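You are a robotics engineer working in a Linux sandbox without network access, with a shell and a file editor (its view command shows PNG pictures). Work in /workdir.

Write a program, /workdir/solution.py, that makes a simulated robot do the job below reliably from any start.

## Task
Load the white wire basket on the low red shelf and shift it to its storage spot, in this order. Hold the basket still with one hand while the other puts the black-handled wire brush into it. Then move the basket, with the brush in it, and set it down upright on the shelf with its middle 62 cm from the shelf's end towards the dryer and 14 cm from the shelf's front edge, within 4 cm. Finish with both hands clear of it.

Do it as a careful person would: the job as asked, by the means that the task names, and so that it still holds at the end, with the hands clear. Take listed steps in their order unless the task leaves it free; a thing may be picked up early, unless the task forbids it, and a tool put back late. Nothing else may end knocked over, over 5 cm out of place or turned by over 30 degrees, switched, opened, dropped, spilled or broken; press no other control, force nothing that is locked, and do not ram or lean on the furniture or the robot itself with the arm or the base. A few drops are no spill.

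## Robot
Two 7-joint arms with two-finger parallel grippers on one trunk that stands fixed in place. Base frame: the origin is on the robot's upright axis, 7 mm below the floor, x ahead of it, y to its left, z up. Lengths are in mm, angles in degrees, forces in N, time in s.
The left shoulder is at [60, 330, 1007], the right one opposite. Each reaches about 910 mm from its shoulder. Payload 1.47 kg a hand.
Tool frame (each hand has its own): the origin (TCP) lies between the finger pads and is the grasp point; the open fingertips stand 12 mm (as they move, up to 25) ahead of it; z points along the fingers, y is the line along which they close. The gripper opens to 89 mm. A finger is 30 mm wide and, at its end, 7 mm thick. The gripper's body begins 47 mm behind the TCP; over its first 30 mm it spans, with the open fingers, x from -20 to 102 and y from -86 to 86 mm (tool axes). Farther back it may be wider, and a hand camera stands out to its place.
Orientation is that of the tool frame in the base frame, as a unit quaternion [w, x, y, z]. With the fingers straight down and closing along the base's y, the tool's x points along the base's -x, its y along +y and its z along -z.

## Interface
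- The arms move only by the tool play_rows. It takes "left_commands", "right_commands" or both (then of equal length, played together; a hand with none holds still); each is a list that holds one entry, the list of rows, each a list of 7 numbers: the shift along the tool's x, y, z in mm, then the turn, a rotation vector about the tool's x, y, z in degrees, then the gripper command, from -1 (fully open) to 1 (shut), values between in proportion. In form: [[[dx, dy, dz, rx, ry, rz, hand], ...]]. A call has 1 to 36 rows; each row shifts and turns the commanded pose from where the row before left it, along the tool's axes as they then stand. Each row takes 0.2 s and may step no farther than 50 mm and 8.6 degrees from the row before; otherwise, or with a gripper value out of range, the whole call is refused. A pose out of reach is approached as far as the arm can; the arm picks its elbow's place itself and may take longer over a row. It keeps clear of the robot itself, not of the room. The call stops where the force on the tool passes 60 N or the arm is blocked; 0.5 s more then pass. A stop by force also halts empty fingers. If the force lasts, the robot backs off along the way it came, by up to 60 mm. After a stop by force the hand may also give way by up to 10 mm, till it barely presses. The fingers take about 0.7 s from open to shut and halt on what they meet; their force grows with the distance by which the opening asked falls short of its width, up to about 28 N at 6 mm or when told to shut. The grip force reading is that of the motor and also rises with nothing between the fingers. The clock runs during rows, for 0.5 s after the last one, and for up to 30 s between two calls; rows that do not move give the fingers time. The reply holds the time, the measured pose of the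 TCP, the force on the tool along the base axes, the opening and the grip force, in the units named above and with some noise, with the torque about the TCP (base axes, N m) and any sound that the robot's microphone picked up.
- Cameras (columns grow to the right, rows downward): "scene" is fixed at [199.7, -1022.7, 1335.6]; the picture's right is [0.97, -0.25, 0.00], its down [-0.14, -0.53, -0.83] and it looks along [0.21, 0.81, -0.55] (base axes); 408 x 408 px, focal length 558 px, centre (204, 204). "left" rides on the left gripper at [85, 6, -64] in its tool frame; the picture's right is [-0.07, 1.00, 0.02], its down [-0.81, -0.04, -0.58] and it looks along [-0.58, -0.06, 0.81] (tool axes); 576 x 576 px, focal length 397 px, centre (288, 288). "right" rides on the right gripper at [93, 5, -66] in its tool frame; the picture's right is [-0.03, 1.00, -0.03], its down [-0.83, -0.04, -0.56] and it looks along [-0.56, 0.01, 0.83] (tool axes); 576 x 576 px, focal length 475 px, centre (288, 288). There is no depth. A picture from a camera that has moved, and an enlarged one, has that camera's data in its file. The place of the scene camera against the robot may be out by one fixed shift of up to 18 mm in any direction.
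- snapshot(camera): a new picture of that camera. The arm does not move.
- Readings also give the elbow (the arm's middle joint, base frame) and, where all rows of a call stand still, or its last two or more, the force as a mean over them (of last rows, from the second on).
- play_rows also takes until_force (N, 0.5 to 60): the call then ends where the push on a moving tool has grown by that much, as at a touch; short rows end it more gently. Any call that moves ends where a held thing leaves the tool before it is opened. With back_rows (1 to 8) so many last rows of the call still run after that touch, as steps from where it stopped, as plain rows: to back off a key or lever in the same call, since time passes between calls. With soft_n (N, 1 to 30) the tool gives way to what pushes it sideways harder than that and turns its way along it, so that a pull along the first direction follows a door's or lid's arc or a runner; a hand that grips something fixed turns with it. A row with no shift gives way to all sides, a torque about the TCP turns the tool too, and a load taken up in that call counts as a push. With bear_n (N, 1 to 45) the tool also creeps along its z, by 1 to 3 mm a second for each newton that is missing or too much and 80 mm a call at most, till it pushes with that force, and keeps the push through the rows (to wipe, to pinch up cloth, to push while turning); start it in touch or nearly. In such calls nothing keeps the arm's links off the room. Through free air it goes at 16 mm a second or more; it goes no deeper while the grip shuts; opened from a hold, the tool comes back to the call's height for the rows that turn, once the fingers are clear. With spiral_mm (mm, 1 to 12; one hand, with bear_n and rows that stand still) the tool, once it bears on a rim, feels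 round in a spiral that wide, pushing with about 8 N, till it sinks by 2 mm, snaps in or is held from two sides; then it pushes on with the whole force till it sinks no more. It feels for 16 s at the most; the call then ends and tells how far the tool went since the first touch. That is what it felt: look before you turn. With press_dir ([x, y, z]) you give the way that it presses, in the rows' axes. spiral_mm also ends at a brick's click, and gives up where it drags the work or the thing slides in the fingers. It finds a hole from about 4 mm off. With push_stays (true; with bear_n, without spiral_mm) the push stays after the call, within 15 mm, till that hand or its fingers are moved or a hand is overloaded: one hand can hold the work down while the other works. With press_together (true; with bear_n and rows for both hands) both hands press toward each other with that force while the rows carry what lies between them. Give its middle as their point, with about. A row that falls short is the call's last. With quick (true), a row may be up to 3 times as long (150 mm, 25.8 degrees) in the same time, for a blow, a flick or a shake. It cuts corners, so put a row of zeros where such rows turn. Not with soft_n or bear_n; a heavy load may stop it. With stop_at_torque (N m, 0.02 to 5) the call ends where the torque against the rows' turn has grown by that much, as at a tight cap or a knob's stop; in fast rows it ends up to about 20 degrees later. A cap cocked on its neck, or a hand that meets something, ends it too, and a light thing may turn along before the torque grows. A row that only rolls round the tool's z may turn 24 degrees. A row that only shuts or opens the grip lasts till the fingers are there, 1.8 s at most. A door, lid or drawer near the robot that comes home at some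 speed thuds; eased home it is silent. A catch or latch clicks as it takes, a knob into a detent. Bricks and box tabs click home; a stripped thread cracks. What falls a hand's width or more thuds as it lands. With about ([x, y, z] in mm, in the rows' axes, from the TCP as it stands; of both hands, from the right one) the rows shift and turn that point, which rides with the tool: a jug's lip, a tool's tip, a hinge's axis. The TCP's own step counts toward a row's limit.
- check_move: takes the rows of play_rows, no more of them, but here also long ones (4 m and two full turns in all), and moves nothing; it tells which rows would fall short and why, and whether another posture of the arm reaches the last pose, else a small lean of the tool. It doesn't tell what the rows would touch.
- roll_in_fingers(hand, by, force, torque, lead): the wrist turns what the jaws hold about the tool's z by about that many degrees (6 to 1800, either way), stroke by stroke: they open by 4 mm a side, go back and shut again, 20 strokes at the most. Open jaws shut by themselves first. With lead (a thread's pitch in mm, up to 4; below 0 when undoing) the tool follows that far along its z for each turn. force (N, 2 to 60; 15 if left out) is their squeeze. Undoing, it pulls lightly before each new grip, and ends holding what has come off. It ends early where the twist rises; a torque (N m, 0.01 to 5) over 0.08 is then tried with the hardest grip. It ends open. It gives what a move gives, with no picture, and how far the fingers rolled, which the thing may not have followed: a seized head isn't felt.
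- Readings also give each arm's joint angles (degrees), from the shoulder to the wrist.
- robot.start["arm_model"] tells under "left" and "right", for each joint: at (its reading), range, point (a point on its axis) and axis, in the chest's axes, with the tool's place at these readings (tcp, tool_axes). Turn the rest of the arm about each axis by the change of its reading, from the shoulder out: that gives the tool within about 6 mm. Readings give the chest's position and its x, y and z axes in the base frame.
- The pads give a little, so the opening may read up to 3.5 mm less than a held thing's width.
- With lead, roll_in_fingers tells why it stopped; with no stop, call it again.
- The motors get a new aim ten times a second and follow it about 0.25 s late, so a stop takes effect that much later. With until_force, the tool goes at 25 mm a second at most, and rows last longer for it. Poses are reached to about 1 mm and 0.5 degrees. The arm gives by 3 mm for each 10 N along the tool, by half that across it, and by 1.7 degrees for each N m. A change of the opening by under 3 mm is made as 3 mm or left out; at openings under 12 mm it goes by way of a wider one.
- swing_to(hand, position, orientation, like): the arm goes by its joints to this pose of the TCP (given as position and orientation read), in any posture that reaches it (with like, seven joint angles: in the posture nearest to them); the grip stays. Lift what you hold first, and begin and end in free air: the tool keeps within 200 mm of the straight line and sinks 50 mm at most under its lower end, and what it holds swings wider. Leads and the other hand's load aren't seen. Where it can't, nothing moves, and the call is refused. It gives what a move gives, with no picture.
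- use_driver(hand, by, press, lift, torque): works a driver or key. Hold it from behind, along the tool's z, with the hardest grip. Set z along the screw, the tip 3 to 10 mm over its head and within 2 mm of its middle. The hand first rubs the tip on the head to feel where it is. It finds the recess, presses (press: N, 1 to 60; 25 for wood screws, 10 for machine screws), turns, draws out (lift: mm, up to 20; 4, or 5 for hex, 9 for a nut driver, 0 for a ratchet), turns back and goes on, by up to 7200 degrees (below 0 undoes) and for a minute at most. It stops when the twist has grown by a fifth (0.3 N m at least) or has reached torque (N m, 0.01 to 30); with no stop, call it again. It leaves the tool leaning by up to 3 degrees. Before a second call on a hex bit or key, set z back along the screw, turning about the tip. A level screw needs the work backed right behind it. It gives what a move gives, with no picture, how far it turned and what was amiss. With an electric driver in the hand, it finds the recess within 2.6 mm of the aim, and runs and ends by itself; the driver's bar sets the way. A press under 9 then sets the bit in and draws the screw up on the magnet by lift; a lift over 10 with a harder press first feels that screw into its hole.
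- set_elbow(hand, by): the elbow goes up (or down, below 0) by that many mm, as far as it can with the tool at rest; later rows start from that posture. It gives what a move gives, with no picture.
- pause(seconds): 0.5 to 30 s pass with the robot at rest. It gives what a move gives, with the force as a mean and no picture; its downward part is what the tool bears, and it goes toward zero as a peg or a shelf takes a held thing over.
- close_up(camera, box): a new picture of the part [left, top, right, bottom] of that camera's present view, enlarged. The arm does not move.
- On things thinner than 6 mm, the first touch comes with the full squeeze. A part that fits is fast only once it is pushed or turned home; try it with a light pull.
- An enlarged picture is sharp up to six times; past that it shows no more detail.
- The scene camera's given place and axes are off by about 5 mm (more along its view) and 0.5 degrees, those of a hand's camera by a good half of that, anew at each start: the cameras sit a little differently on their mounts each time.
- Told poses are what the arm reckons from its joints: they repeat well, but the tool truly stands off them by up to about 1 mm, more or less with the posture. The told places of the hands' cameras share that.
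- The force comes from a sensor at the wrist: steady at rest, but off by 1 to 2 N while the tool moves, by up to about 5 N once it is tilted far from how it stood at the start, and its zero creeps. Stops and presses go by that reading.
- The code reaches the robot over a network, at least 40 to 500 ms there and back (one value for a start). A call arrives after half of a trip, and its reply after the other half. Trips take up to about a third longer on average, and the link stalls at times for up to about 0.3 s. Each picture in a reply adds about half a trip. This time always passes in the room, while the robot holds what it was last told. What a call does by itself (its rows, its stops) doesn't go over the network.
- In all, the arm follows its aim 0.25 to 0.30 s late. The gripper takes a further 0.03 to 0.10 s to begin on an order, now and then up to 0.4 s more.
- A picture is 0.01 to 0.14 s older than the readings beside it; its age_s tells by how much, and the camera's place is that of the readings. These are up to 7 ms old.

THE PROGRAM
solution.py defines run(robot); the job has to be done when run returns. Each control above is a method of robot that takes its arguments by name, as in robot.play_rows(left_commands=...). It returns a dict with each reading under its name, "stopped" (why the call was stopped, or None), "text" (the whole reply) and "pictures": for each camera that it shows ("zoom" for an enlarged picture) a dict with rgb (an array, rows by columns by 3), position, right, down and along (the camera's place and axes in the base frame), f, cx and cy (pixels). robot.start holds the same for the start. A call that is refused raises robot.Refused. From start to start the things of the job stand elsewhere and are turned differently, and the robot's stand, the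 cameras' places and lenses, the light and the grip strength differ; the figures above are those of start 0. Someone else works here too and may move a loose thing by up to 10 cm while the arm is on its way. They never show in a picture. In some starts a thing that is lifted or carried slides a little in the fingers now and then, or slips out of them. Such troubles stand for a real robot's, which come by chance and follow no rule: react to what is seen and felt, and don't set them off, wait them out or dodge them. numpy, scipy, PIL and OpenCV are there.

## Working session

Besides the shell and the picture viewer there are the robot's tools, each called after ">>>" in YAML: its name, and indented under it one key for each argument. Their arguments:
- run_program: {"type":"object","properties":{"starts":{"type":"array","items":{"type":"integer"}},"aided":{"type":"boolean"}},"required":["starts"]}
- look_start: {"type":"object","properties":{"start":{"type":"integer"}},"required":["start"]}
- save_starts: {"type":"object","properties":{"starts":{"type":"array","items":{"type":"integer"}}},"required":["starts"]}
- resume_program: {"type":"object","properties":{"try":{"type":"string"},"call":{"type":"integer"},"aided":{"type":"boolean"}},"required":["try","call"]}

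Start 0 reads:
time: 0.0
left_position: [595.4, 196.1, 956.0]
left_orientation: [0.0, 0.0, 1.0, 0.0]
left_ft_force: [0.0, 0.0, 0.0]
left_moment: [0.0, 0.0, 0.0]
left_finger_gap: 88.8
left_grasp_force: 0.0
left_joint angles: [-10.1, 17.9, 27.7, 98.1, -9.0, 66.1, -159.9]
left_elbow: [197.2, 329.0, 1270.9]
right_position: [581.0, -296.5, 908.2]
right_orientation: [0.0, 0.0, 1.0, 0.0]
right_ft_force: [0.0, 0.0, 0.0]
right_moment: [0.0, 0.0, 0.0]
right_finger_gap: 88.8
right_grasp_force: 0.1
right_joint angles: [-58.1, 33.9, 72.9, 108.5, -35.9, 65.2, -151.6]
right_elbow: [196.1, -453.1, 1241.9]
chest position: [-0.1, 0.1, 1007.1]
chest axes: [[1.0, 0.0, 0.0], [0.0, 1.0, 0.0], [0.0, 0.0, 1.0]]
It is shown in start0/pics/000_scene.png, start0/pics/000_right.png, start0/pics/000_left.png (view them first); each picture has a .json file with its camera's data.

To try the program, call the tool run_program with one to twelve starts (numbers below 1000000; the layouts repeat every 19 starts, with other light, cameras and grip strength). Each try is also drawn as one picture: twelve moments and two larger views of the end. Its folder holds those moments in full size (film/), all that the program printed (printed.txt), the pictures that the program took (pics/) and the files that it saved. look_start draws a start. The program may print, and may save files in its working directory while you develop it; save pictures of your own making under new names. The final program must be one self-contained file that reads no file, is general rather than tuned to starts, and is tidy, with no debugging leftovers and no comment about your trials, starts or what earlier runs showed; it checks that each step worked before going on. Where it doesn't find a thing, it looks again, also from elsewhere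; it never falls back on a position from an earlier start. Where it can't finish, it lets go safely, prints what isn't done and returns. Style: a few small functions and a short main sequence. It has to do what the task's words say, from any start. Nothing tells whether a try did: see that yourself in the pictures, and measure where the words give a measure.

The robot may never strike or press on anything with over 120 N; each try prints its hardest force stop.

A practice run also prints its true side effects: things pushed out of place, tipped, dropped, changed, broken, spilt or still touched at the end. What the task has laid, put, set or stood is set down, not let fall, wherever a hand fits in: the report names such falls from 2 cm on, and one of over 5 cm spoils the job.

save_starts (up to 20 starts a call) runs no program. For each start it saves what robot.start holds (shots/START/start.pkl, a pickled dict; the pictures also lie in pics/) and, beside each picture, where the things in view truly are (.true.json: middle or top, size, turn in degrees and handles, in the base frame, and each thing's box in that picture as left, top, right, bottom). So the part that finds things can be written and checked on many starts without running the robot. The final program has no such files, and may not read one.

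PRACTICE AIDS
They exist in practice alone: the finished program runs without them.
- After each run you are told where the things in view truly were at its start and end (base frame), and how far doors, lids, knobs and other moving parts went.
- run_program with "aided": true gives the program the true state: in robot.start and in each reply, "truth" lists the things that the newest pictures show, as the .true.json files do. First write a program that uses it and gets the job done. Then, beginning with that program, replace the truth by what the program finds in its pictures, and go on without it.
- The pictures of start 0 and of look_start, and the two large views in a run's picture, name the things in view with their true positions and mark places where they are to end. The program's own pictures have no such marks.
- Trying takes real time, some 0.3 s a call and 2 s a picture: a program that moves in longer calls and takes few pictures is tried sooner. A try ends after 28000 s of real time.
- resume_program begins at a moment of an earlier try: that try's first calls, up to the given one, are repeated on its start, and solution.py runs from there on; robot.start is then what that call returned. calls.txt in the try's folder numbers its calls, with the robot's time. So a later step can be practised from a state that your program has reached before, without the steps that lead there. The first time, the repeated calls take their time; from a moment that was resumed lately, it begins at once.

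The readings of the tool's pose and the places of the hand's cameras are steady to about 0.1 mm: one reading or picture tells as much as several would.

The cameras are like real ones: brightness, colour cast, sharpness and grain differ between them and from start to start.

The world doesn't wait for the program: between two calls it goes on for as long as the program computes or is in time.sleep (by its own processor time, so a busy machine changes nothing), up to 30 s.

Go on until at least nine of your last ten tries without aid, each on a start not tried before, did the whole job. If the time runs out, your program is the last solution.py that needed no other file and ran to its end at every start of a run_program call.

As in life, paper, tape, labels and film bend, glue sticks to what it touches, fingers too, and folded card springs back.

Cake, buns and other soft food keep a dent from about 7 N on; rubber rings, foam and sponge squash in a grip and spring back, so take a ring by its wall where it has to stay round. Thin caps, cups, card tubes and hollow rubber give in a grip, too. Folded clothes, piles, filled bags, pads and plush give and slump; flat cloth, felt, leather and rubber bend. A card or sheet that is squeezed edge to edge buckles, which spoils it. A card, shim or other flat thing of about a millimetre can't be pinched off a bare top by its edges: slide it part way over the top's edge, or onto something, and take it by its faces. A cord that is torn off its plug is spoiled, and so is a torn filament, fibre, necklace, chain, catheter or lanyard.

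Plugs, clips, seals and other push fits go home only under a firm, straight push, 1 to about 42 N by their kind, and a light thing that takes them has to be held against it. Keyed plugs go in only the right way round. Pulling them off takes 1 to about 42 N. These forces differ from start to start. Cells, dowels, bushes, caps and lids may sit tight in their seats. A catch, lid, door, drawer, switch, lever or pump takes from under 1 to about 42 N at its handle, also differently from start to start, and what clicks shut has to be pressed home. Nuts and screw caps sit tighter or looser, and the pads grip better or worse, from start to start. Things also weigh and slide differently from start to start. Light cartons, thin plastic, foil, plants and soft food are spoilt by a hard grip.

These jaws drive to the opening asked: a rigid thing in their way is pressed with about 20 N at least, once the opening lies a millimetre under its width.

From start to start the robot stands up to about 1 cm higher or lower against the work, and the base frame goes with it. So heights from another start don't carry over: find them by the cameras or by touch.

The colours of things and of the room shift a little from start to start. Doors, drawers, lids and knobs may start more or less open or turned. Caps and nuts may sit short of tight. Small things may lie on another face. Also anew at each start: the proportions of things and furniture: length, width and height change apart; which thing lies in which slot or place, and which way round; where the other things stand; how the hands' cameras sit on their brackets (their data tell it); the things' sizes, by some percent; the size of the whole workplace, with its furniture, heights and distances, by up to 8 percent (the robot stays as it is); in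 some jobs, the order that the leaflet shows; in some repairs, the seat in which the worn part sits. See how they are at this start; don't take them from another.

```bash
cd /workdir && ls -laR . | head -50 && cat start0/pics/*.json; nproc; python3 -c "import cv2, scipy, numpy; print(cv2.__version__, scipy.__version__, numpy.__version__)"
```

```text
.:
total 16
drwxr-xr-x  4 agent agent 4096 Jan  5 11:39 .
drwxr-xr-x 22 root  root  4096 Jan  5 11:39 ..
drwxr-xr-x  2 agent agent 4096 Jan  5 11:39 pics
drwxr-xr-x  3 agent agent 4096 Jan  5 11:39 start0

./pics:
total 8
drwxr-xr-x 2 agent agent 4096 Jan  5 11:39 .
drwxr-xr-x 4 agent agent 4096 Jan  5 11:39 ..

./start0:
total 12
drwxr-xr-x 3 agent agent 4096 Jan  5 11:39 .
drwxr-xr-x 4 agent agent 4096 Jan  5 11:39 ..
drwxr-xr-x 2 agent agent 4096 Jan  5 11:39 pics

./start0/pics:
total 1108
drwxr-xr-x 2 agent agent   4096 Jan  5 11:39 .
drwxr-xr-x 3 agent agent   4096 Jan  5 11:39 ..
-rw-r--r-- 1 agent agent    197 Jan  1  1970 000_left.json
-rw-r--r-- 1 agent agent 461929 Jan  1  1970 000_left.png
-rw-r--r-- 1 agent agent    196 Jan  1  1970 000_right.json
-rw-r--r-- 1 agent agent 392230 Jan  1  1970 000_right.png
-rw-r--r-- 1 agent agent    196 Jan  1  1970 000_scene.json
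-rw-r--r-- 1 agent agent 255688 Jan  1  1970 000_scene.png
{"position": [510.1, 200.8, 1018.9], "right": [0.0649, 0.9976, -0.0244], "down": [0.8145, -0.039, 0.5787], "along": [0.5764, -0.0575, -0.8152], "f": 396.6, "cx": 288.0, "cy": 288.0, "age_s": 0.034}{"position": [488.0, -291.5, 974.5], "right": [0.0298, 0.9992, 0.0267], "down": [0.8256, -0.0397, 0.5628], "along": [0.5634, 0.0053, -0.8262], "f": 475.1, "cx": 288.0, "cy": 288.0, "age_s": 0.019}{"position": [199.7, -1022.7, 1335.6], "right": [0.968, -0.251, 0.0], "down": [-0.1386, -0.5344, -0.8338], "along": [0.2093, 0.8071, -0.5521], "f": 557.6, "cx": 204.0, "cy": 204.0, "age_s": 0.047}2
4.12.0 1.16.1 2.3.5
```

View /workdir/start0/pics/000_scene.png

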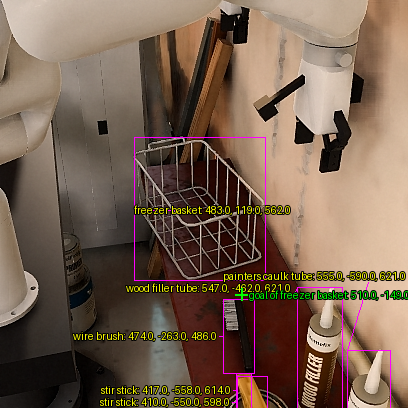

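View /workdir/start0/pics/000_right.png

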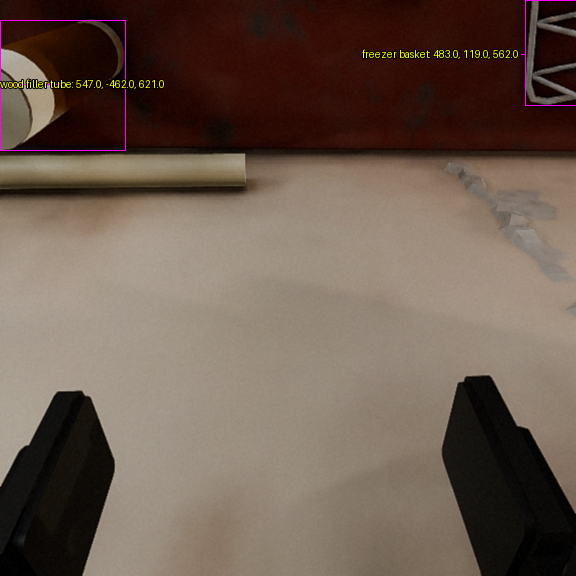

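View /workdir/start0/pics/000_left.png

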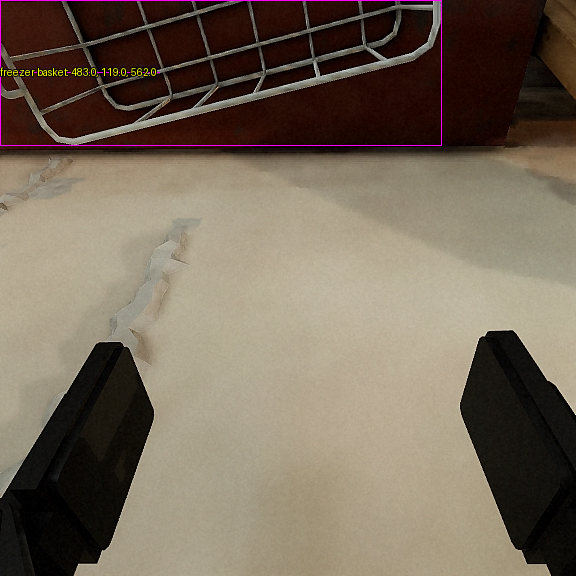

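>>> save_starts:
  starts: [0,1,2,3,4,5,6,7,8,9,10,11,12,13,14,15,16,17,18,19]

```text
shots/0: start.pkl, pics/000_scene.true.json, pics/000_right.true.json, pics/000_left.true.json
shots/1: start.pkl, pics/000_scene.true.json, pics/000_right.true.json, pics/000_left.true.json
shots/2: start.pkl, pics/000_scene.true.json, pics/000_right.true.json, pics/000_left.true.json
shots/3: start.pkl, pics/000_scene.true.json, pics/000_right.true.json, pics/000_left.true.json
shots/4: start.pkl, pics/000_scene.true.json, pics/000_right.true.json, pics/000_left.true.json
shots/5: start.pkl, pics/000_scene.true.json, pics/000_right.true.json, pics/000_left.true.json
shots/6: start.pkl, pics/000_scene.true.json, pics/000_right.true.json, pics/000_left.true.json
shots/7: start.pkl, pics/000_scene.true.json, pics/000_right.true.json, pics/000_left.true.json
shots/8: start.pkl, pics/000_scene.true.json, pics/000_right.true.json, pics/000_left.true.json
shots/9: start.pkl, pics/000_scene.true.json, pics/000_right.true.json, pics/000_left.true.json
shots/10: start.pkl, pics/000_scene.true.json, pics/000_right.true.json, pics/000_left.true.json
shots/11: start.pkl, pics/000_scene.true.json, pics/000_right.true.json, pics/000_left.true.json
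shots/12: start.pkl, pics/000_scene.true.json, pics/000_right.true.json, pics/000_left.true.json
shots/13: start.pkl, pics/000_scene.true.json, pics/000_right.true.json, pics/000_left.true.json
shots/14: start.pkl, pics/000_scene.true.json, pics/000_right.true.json, pics/000_left.true.json
shots/15: start.pkl, pics/000_scene.true.json, pics/000_right.true.json, pics/000_left.true.json
shots/16: start.pkl, pics/000_scene.true.json, pics/000_right.true.json, pics/000_left.true.json
shots/17: start.pkl, pics/000_scene.true.json, pics/000_right.true.json, pics/000_left.true.json
shots/18: start.pkl, pics/000_scene.true.json, pics/000_right.true.json, pics/000_left.true.json
shots/19: start.pkl, pics/000_scene.true.json, pics/000_right.true.json, pics/000_left.true.json
```

>>> look_start:
  start: 1

```text
time: 0.0
left_position: [594.6, 166.2, 917.7]
left_orientation: [0.0, 0.0, 1.0, 0.0]
left_ft_force: [0.0, 0.0, 0.0]
left_moment: [0.0, 0.0, 0.0]
left_finger_gap: 88.9
left_grasp_force: 0.0
left_joint angles: [-8.5, 21.9, 29.6, 99.9, -12.1, 61.4, -154.9]
left_elbow: [214.0, 326.9, 1261.8]
right_position: [306.0, -645.5, 857.6]
right_orientation: [0.0, -0.001, 1.0, 0.0]
right_ft_force: [0.0, 0.0, 0.0]
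right_moment: [0.0, 0.0, 0.0]
right_finger_gap: 88.9
right_grasp_force: 0.0
right_joint angles: [-19.1, -4.2, -32.9, 140.6, -3.3, 43.0, 130.4]
right_elbow: [72.1, -364.1, 1302.0]
chest position: [-0.1, 0.1, 1007.0]
chest axes: [[1.0, 0.0, 0.0], [0.0, 1.0, 0.0], [0.0, 0.0, 1.0]]
pictures: runs/002_start1/pics/000_scene.png, runs/002_start1/pics/000_right.png, runs/002_start1/pics/000_left.png
```

```bash
cd /workdir && ls -R shots/0 runs; for f in shots/0/pics/*.true.json; do echo $f; cat $f; echo; done; python3 -c "
import pickle
d=pickle.load(open('shots/0/start.pkl','rb'))
for k,v in d.items():
    if k=='pictures':
        for c,p in v.items(): print(c,{a:(b if a!='rgb' else (b.shape,b.dtype)) for a,b in p.items()})
    else: print(k,repr(v))
"
```

```text
runs:
002_start1

runs/002_start1:
pics

runs/002_start1/pics:
000_left.json
000_left.png
000_right.json
000_right.png
000_scene.json
000_scene.png

shots/0:
pics
start.pkl

shots/0/pics:
000_left.json
000_left.png
000_left.true.json
000_right.json
000_right.png
000_right.true.json
000_scene.json
000_scene.png
000_scene.true.json
shots/0/pics/000_left.true.json
{"time_s": 0.0, "things": [{"name": "wire brush", "centre": [474.0, -263.0, 486.0], "size": [190.0, 43.0, 18.0], "yaw": 79.0, "tilt": 0, "foot_top_z": [477.0, 495.0]}, {"name": "freezer basket", "centre": [483.0, 119.0, 562.0], "size": [206.0, 392.0, 170.0], "yaw": -170.0, "tilt": 0, "foot_top_z": [477.0, 647.0], "box": [0, 0, 441, 145]}, {"name": "low red shelf", "top": [500.0, -369.0, 477.0], "size": [240.0, 1600.0], "yaw": -3.0}, {"name": "wood filler tube", "centre": [547.0, -462.0, 621.0], "size": [50.0, 50.0, 288.0], "yaw": -49.0, "tilt": 0, "foot_top_z": [477.0, 765.0]}, {"name": "stir stick", "centre": [417.0, -558.0, 614.0], "size": [25.0, 172.0, 11.0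], "yaw": 2.0, "tilt": 0, "foot_top_z": [608.0, 620.0]}, {"name": "stir stick", "centre": [410.0, -550.0, 598.0], "size": [25.0, 200.0, 5.0], "yaw": -6.0, "tilt": 0, "foot_top_z": [596.0, 601.0]}, {"name": "painters caulk tube", "centre": [555.0, -590.0, 621.0], "size": [50.0, 50.0, 288.0], "yaw": -106.0, "tilt": 0, "foot_top_z": [477.0, 765.0]}]}
shots/0/pics/000_right.true.json
{"time_s": 0.0, "things": [{"name": "wire brush", "centre": [474.0, -263.0, 486.0], "size": [190.0, 43.0, 18.0], "yaw": 79.0, "tilt": 0, "foot_top_z": [477.0, 495.0]}, {"name": "freezer basket", "centre": [483.0, 119.0, 562.0], "size": [206.0, 392.0, 170.0], "yaw": -170.0, "tilt": 0, "foot_top_z": [477.0, 647.0], "box": [525, 0, 576, 105]}, {"name": "low red shelf", "top": [500.0, -369.0, 477.0], "size": [240.0, 1600.0], "yaw": -3.0}, {"name": "wood filler tube", "centre": [547.0, -462.0, 621.0], "size": [50.0, 50.0, 288.0], "yaw": -49.0, "tilt": 0, "foot_top_z": [477.0, 765.0], "box": [0, 20, 125, 150]}, {"name": "stir stick", "centre": [417.0, -558.0, 614.0], "size": [25.0, 172.0, 11.0], "yaw": 2.0, "tilt": 0, "foot_top_z": [608.0, 620.0]}, {"name": "stir stick", "centre": [410.0, -550.0, 598.0], "size": [25.0, 200.0, 5.0], "yaw": -6.0, "tilt": 0, "foot_top_z": [596.0, 601.0]}, {"name": "painters caulk tube", "centre": [555.0, -590.0, 621.0], "size": [50.0, 50.0, 288.0], "yaw": -106.0, "tilt": 0, "foot_top_z": [477.0, 765.0]}]}
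shots/0/pics/000_scene.true.json
{"time_s": 0.0, "things": [{"name": "wire brush", "centre": [474.0, -263.0, 486.0], "size": [190.0, 43.0, 18.0], "yaw": 79.0, "tilt": 0, "foot_top_z": [477.0, 495.0], "box": [223, 299, 254, 373]}, {"name": "freezer basket", "centre": [483.0, 119.0, 562.0], "size": [206.0, 392.0, 170.0], "yaw": -170.0, "tilt": 0, "foot_top_z": [477.0, 647.0], "box": [134, 137, 265, 280]}, {"name": "low red shelf", "top": [500.0, -369.0, 477.0], "size": [240.0, 1600.0], "yaw": -3.0}, {"name": "wood filler tube", "centre": [547.0, -462.0, 621.0], "size": [50.0, 50.0, 288.0], "yaw": -49.0, "tilt": 0, "foot_top_z": [477.0, 765.0], "box": [297, 287, 342, 408]}, {"name": "stir stick", "centre": [417.0, -558.0, 614.0], "size": [25.0, 172.0, 11.0], "yaw": 2.0, "tilt": 0, "foot_top_z": [608.0, 620.0], "box": [237, 376, 267, 408]}, {"name": "stir stick", "centre": [410.0, -550.0, 598.0], "size": [25.0, 200.0, 5.0], "yaw": -6.0, "tilt": 0, "foot_top_z": [596.0, 601.0], "box": [236, 373, 251, 408]}, {"name": "painters caulk tube", "centre": [555.0, -590.0, 621.0], "size": [50.0, 50.0, 288.0], "yaw": -106.0, "tilt": 0, "foot_top_z": [477.0, 765.0], "box": [347, 350, 390, 408]}]}
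stopped None
text 'time: 0.0\nleft_position: [595.4, 196.1, 956.0]\nleft_orientation: [0.0, 0.0, 1.0, 0.0]\nleft_ft_force: [0.0, 0.0, 0.0]\nleft_moment: [0.0, 0.0, 0.0]\nleft_finger_gap: 88.8\nleft_grasp_force: 0.0\nleft_joint angles: [-10.1, 17.9, 27.7, 98.1, -9.0, 66.1, -159.9]\nleft_elbow: [197.2, 329.0, 1270.9]\nright_position: [581.0, -296.5, 908.2]\nright_orientation: [0.0, 0.0, 1.0, 0.0]\nright_ft_force: [0.0, 0.0, 0.0]\nright_moment: [0.0, 0.0, 0.0]\nright_finger_gap: 88.8\nright_grasp_force: 0.1\nright_joint angles: [-58.1, 33.9, 72.9, 108.5, -35.9, 65.2, -151.6]\nright_elbow: [196.1, -453.1, 1241.9]\nchest position: [-0.1, 0.1, 1007.1]\nchest axes: [[1.0, 0.0, 0.0], [0.0, 1.0, 0.0], [0.0, 0.0, 1.0]]'
time 0.0
left_position [595.4, 196.1, 956.0]
left_orientation [0.0, 0.0, 1.0, 0.0]
left_ft_force [0.0, 0.0, 0.0]
left_moment [0.0, 0.0, 0.0]
left_finger_gap 88.8
left_grasp_force 0.0
left_joint angles [-10.1, 17.9, 27.7, 98.1, -9.0, 66.1, -159.9]
left_elbow [197.2, 329.0, 1270.9]
right_position [581.0, -296.5, 908.2]
right_orientation [0.0, 0.0, 1.0, 0.0]
right_ft_force [0.0, 0.0, 0.0]
right_moment [0.0, 0.0, 0.0]
right_finger_gap 88.8
right_grasp_force 0.1
right_joint angles [-58.1, 33.9, 72.9, 108.5, -35.9, 65.2, -151.6]
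right_elbow [196.1, -453.1, 1241.9]
chest position [-0.1, 0.1, 1007.1]
chest axes [[1.0, 0.0, 0.0], [0.0, 1.0, 0.0], [0.0, 0.0, 1.0]]
scene {'position': array([  199.7, -1022.7,  1335.6]), 'right': array([ 0.968, -0.251,  0.   ]), 'down': array([-0.1386, -0.5344, -0.8338]), 'along': array([ 0.2093,  0.8071, -0.5521]), 'f': 557.6, 'cx': 204.0, 'cy': 204.0, 'age_s': 0.047, 'rgb': ((408, 408, 3), dtype('uint8'))}
right {'position': array([ 488. , -291.5,  974.5]), 'right': array([0.0298, 0.9992, 0.0267]), 'down': array([ 0.8256, -0.0397,  0.5628]), 'along': array([ 0.5634,  0.0053, -0.8262]), 'f': 475.1, 'cx': 288.0, 'cy': 288.0, 'age_s': 0.019, 'rgb': ((576, 576, 3), dtype('uint8'))}
left {'position': array([ 510.1,  200.8, 1018.9]), 'right': array([ 0.0649,  0.9976, -0.0244]), 'down': array([ 0.8145, -0.039 ,  0.5787]), 'along': array([ 0.5764, -0.0575, -0.8152]), 'f': 396.6, 'cx': 288.0, 'cy': 288.0, 'age_s': 0.034, 'rgb': ((576, 576, 3), dtype('uint8'))}
arm_model {'left': {'at': [-10.05, 17.93, 27.66, 98.14, -8.97, 66.14, -159.91], 'range': [[-175.0, 175.0], [-116.0, 118.0], [-175.0, 175.0], [-3.0, 181.0], [-175.0, 175.0], [-95.0, 178.0], [-175.0, 175.0]], 'point': [[60.0, 330.0, 0.0], [60.0, 330.0, 0.0], [148.8, 345.7, 278.8], [196.6, 329.5, 264.5], [524.0, 222.5, 195.9], [524.0, 222.5, 195.9], [595.3, 196.3, 98.9]], 'axis': [[0.0, 0.0, -1.0], [-0.1746, 0.9846, 0.0], [-0.3032, -0.0538, -0.9514], [0.2802, 0.9492, -0.1429], [-0.8587, 0.3145, 0.4046], [0.3437, 0.9391, -0.0004], [0.0003, 0.0003, 1.0]], 'slides': [False, False, False, False, False, False, False], 'tcp': [595.3, 196.3, -50.9], 'tool_axes': [[-1.0, 0.0001, 0.0003], [0.0001, 1.0, -0.0003], [-0.0003, -0.0003, -1.0]]}, 'right': {'at': [-58.09, 33.9, 72.86, 108.49, -35.95, 65.21, -151.57], 'range': [[-175.0, 175.0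], [-116.0, 118.0], [-175.0, 175.0], [-3.0, 181.0], [-175.0, 175.0], [-95.0, 178.0], [-175.0, 175.0]], 'point': [[60.0, -330.0, 0.0], [60.0, -330.0, 0.0], [146.4, -468.7, 243.2], [195.8, -453.1, 234.6], [514.0, -332.5, 148.0], [514.0, -332.5, 148.0], [580.9, -296.3, 51.0]], 'axis': [[0.0, 0.0, 1.0], [0.8489, 0.5286, 0.0], [0.2948, -0.4734, 0.83], [-0.1691, 0.8291, 0.533], [0.7984, 0.4323, -0.4191], [-0.4761, 0.8794, 0.0], [0.0002, 0.0, -1.0]], 'slides': [False, False, False, False, False, False, False], 'tcp': [580.9, -296.3, -98.8], 'tool_axes': [[-1.0, 0.0, -0.0002], [0.0, 1.0, 0.0], [0.0002, 0.0, -1.0]]}}
```

```bash
cd /workdir && mkdir -p dev && python3 -c "
import pickle,numpy as np
from PIL import Image
for cam,sz in (('scene',408),('left',384),('right',384)):
    M=Image.new('RGB',(sz*5,sz*4))
    for s in range(20):
        d=pickle.load(open(f'shots/{s}/start.pkl','rb'))
        M.paste(Image.fromarray(d['pictures'][cam]['rgb']).resize((sz,sz)),(sz*(s%5),sz*(s//5)))
    M.save(f'dev/m_{cam}.png')
"
```

```text
(no output)
```

View /workdir/dev/m_scene.png

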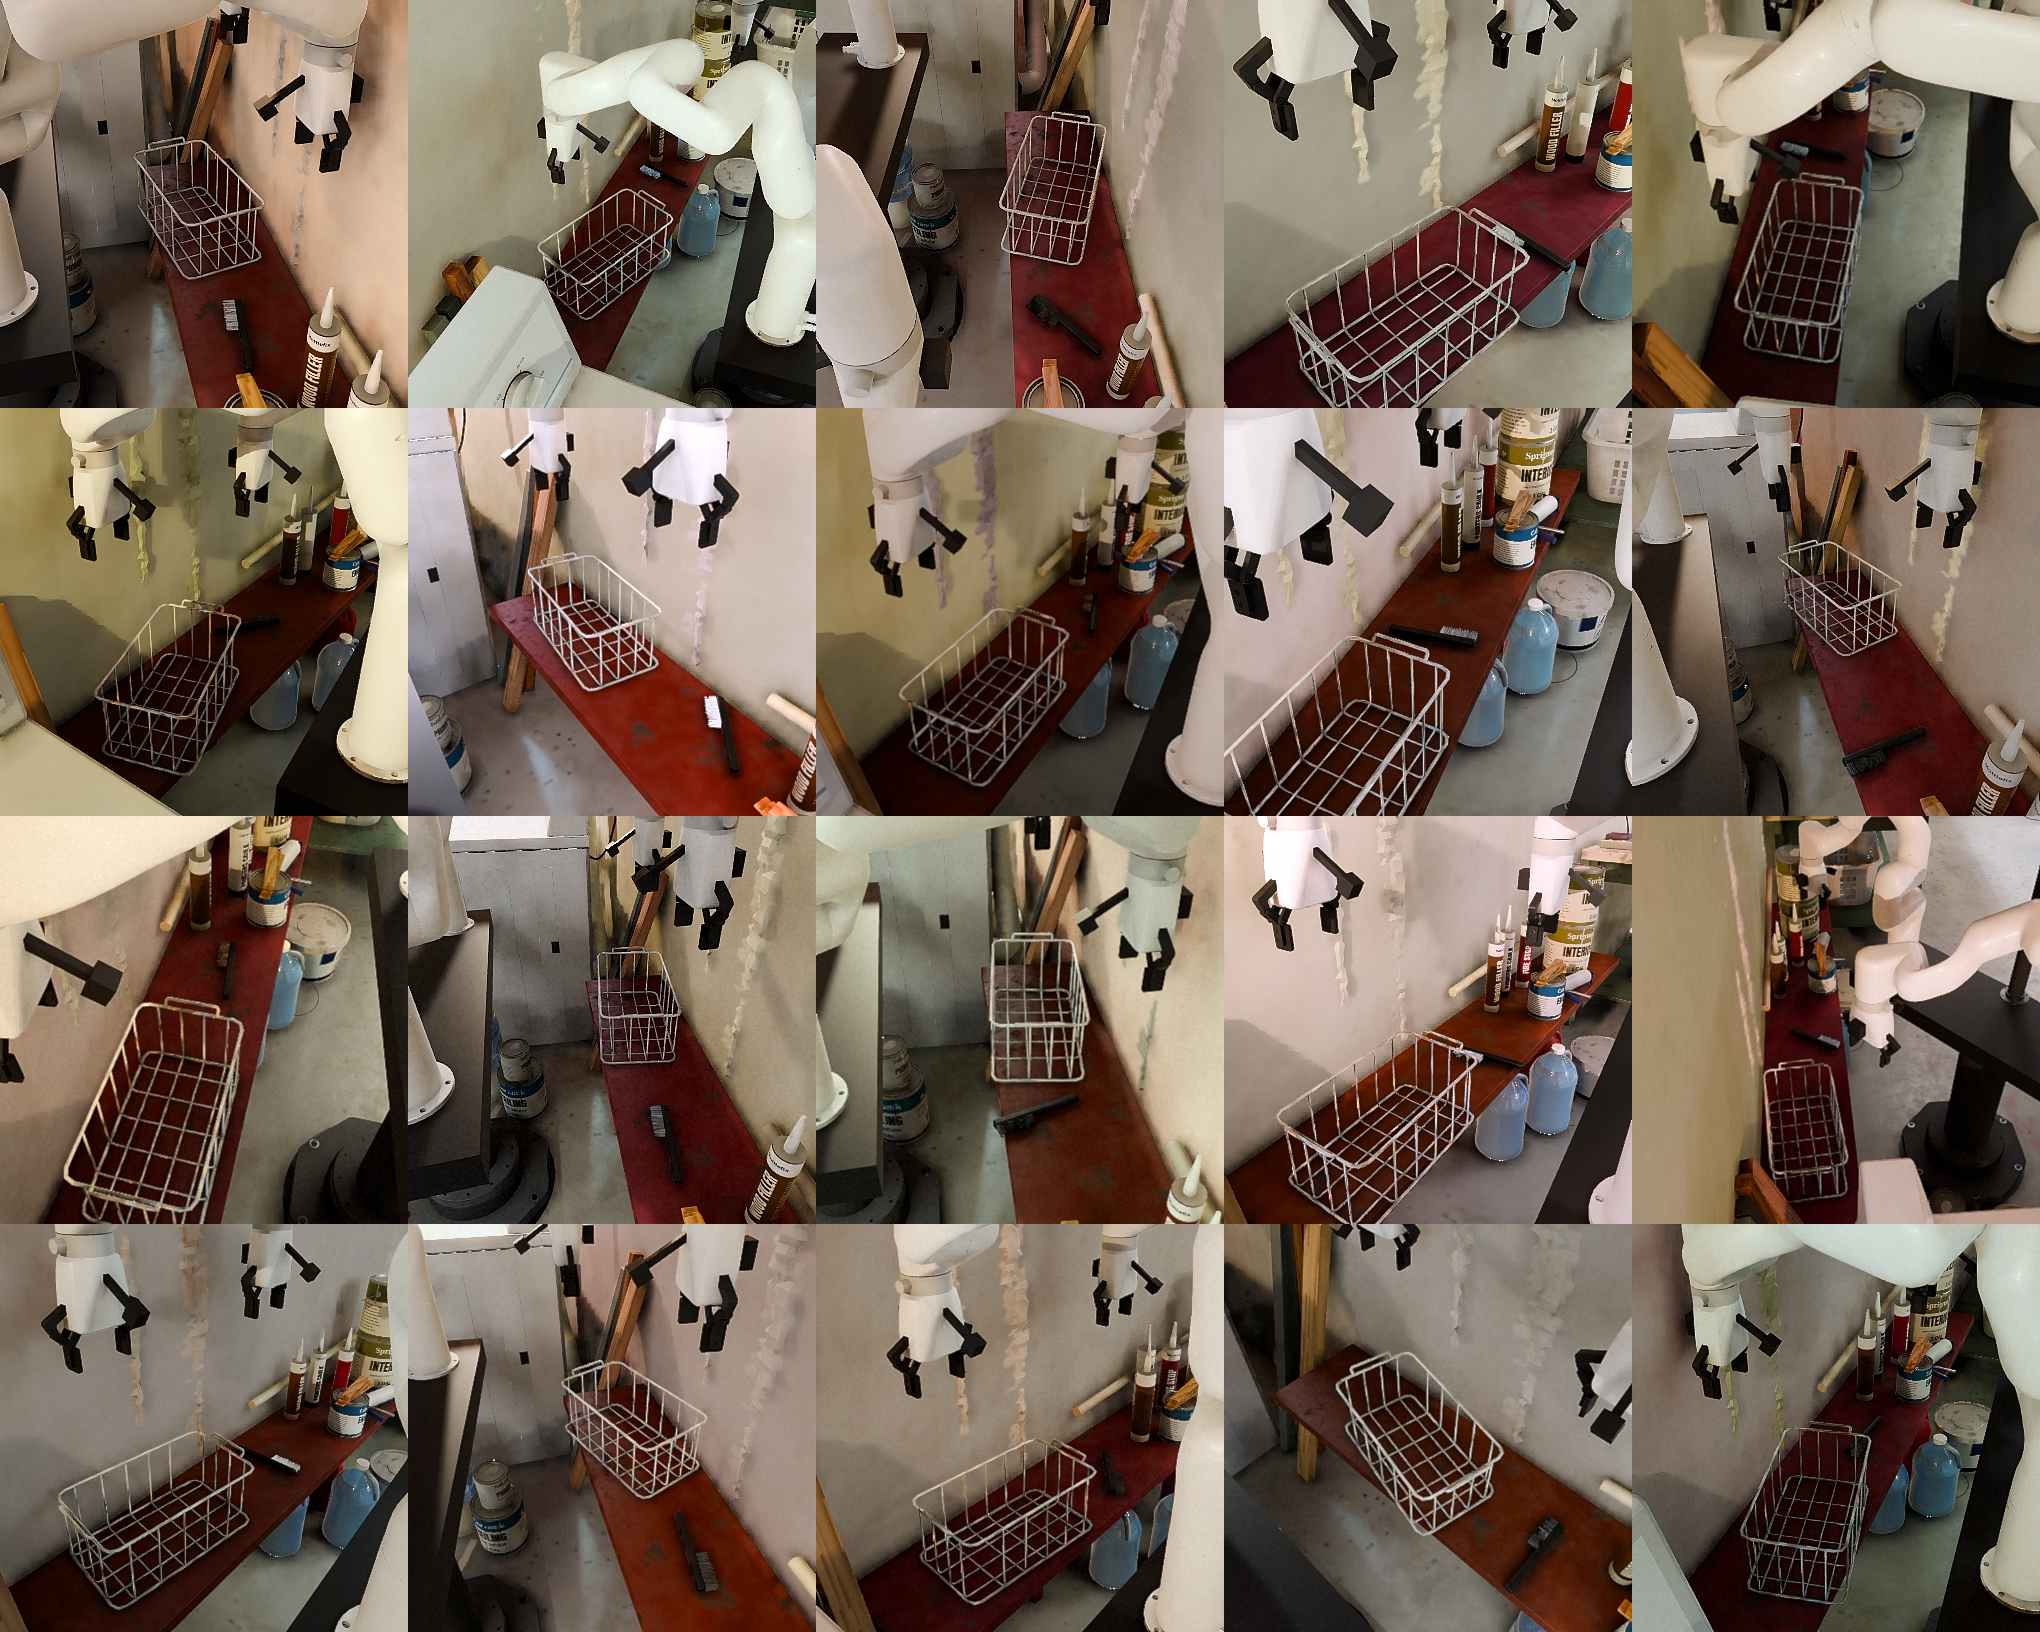

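```bash
cd /workdir && cat > dev/tab.py <<'E'
import json,pickle,sys,numpy as np
for s in map(int,sys.argv[1:]):
    t=json.load(open(f'shots/{s}/pics/000_scene.true.json'))['things']
    d=pickle.load(open(f'shots/{s}/start.pkl','rb'))
    print('==',s,'L',d['left_position'],d['left_orientation'],'R',d['right_position'],d['right_orientation'],'scene',d['pictures']['scene']['position'],d['pictures']['scene']['f'],d['pictures']['left']['f'],d['pictures']['right']['f'], d['chest position'])
    print('   ',d['left_joint angles'],d['right_joint angles'])
    for x in t:
        print('   ',x['name'],x.get('centre',x.get('top')),x['size'],x['yaw'],x.get('tilt'),{k:v for k,v in x.items() if k not in('name','centre','top','size','yaw','tilt','box','foot_top_z')})
E
python3 dev/tab.py $(seq 0 19)
```

```text
== 0 L [595.4, 196.1, 956.0] [0.0, 0.0, 1.0, 0.0] R [581.0, -296.5, 908.2] [0.0, 0.0, 1.0, 0.0] scene [  199.7 -1022.7  1335.6] 557.6 396.6 475.1 [-0.1, 0.1, 1007.1]
    [-10.1, 17.9, 27.7, 98.1, -9.0, 66.1, -159.9] [-58.1, 33.9, 72.9, 108.5, -35.9, 65.2, -151.6]
    wire brush [474.0, -263.0, 486.0] [190.0, 43.0, 18.0] 79.0 0 {}
    freezer basket [483.0, 119.0, 562.0] [206.0, 392.0, 170.0] -170.0 0 {}
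    low red shelf [500.0, -369.0, 477.0] [240.0, 1600.0] -3.0 None {}
    wood filler tube [547.0, -462.0, 621.0] [50.0, 50.0, 288.0] -49.0 0 {}
    stir stick [417.0, -558.0, 614.0] [25.0, 172.0, 11.0] 2.0 0 {}
    stir stick [410.0, -550.0, 598.0] [25.0, 200.0, 5.0] -6.0 0 {}
    painters caulk tube [555.0, -590.0, 621.0] [50.0, 50.0, 288.0] -106.0 0 {}
== 1 L [594.6, 166.2, 917.7] [0.0, 0.0, 1.0, 0.0] R [306.0, -645.5, 857.6] [0.0, -0.001, 1.0, 0.0] scene [ 155.  1134.6 1748.4] 560.5 399.4 456.7 [-0.1, 0.1, 1007.0]
    [-8.5, 21.9, 29.6, 99.9, -12.1, 61.4, -154.9] [-19.1, -4.2, -32.9, 140.6, -3.3, 43.0, 130.4]
    wire brush [477.0, -400.0, 475.0] [189.0, 43.0, 18.0] -21.0 0 {}
    freezer basket [532.0, 64.0, 550.0] [205.0, 390.0, 169.0] -28.0 0 {}
    low red shelf [506.0, -419.0, 466.0] [240.0, 1600.0] -5.0 None {}
    stir stick [415.0, -604.0, 604.0] [25.0, 167.0, 11.0] 0.0 0 {}
    stir stick [411.0, -600.0, 595.0] [24.0, 181.0, 8.0] -4.0 0 {}
    stir stick [408.0, -595.0, 588.0] [25.0, 200.0, 5.0] -8.0 0 {}
    fire stop tube [505.0, -686.0, 620.0] [49.0, 49.0, 309.0] -78.0 0 {}
    enamel paint can [413.0, -576.0, 526.0] [105.0, 105.0, 120.0] -85.0 0 {}Traceback (most recent call last):
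  File "/workdir/dev/tab.py", line 8, in <module>
    print('   ',x['name'],x.get('centre',x.get('top')),x['size'],x['yaw'],x.get('tilt'),{k:v for k,v in x.items() if k not in('name','centre','top','size','yaw','tilt','box','foot_top_z')})
                                                       ~^^^^^^^^
KeyError: 'size'
```

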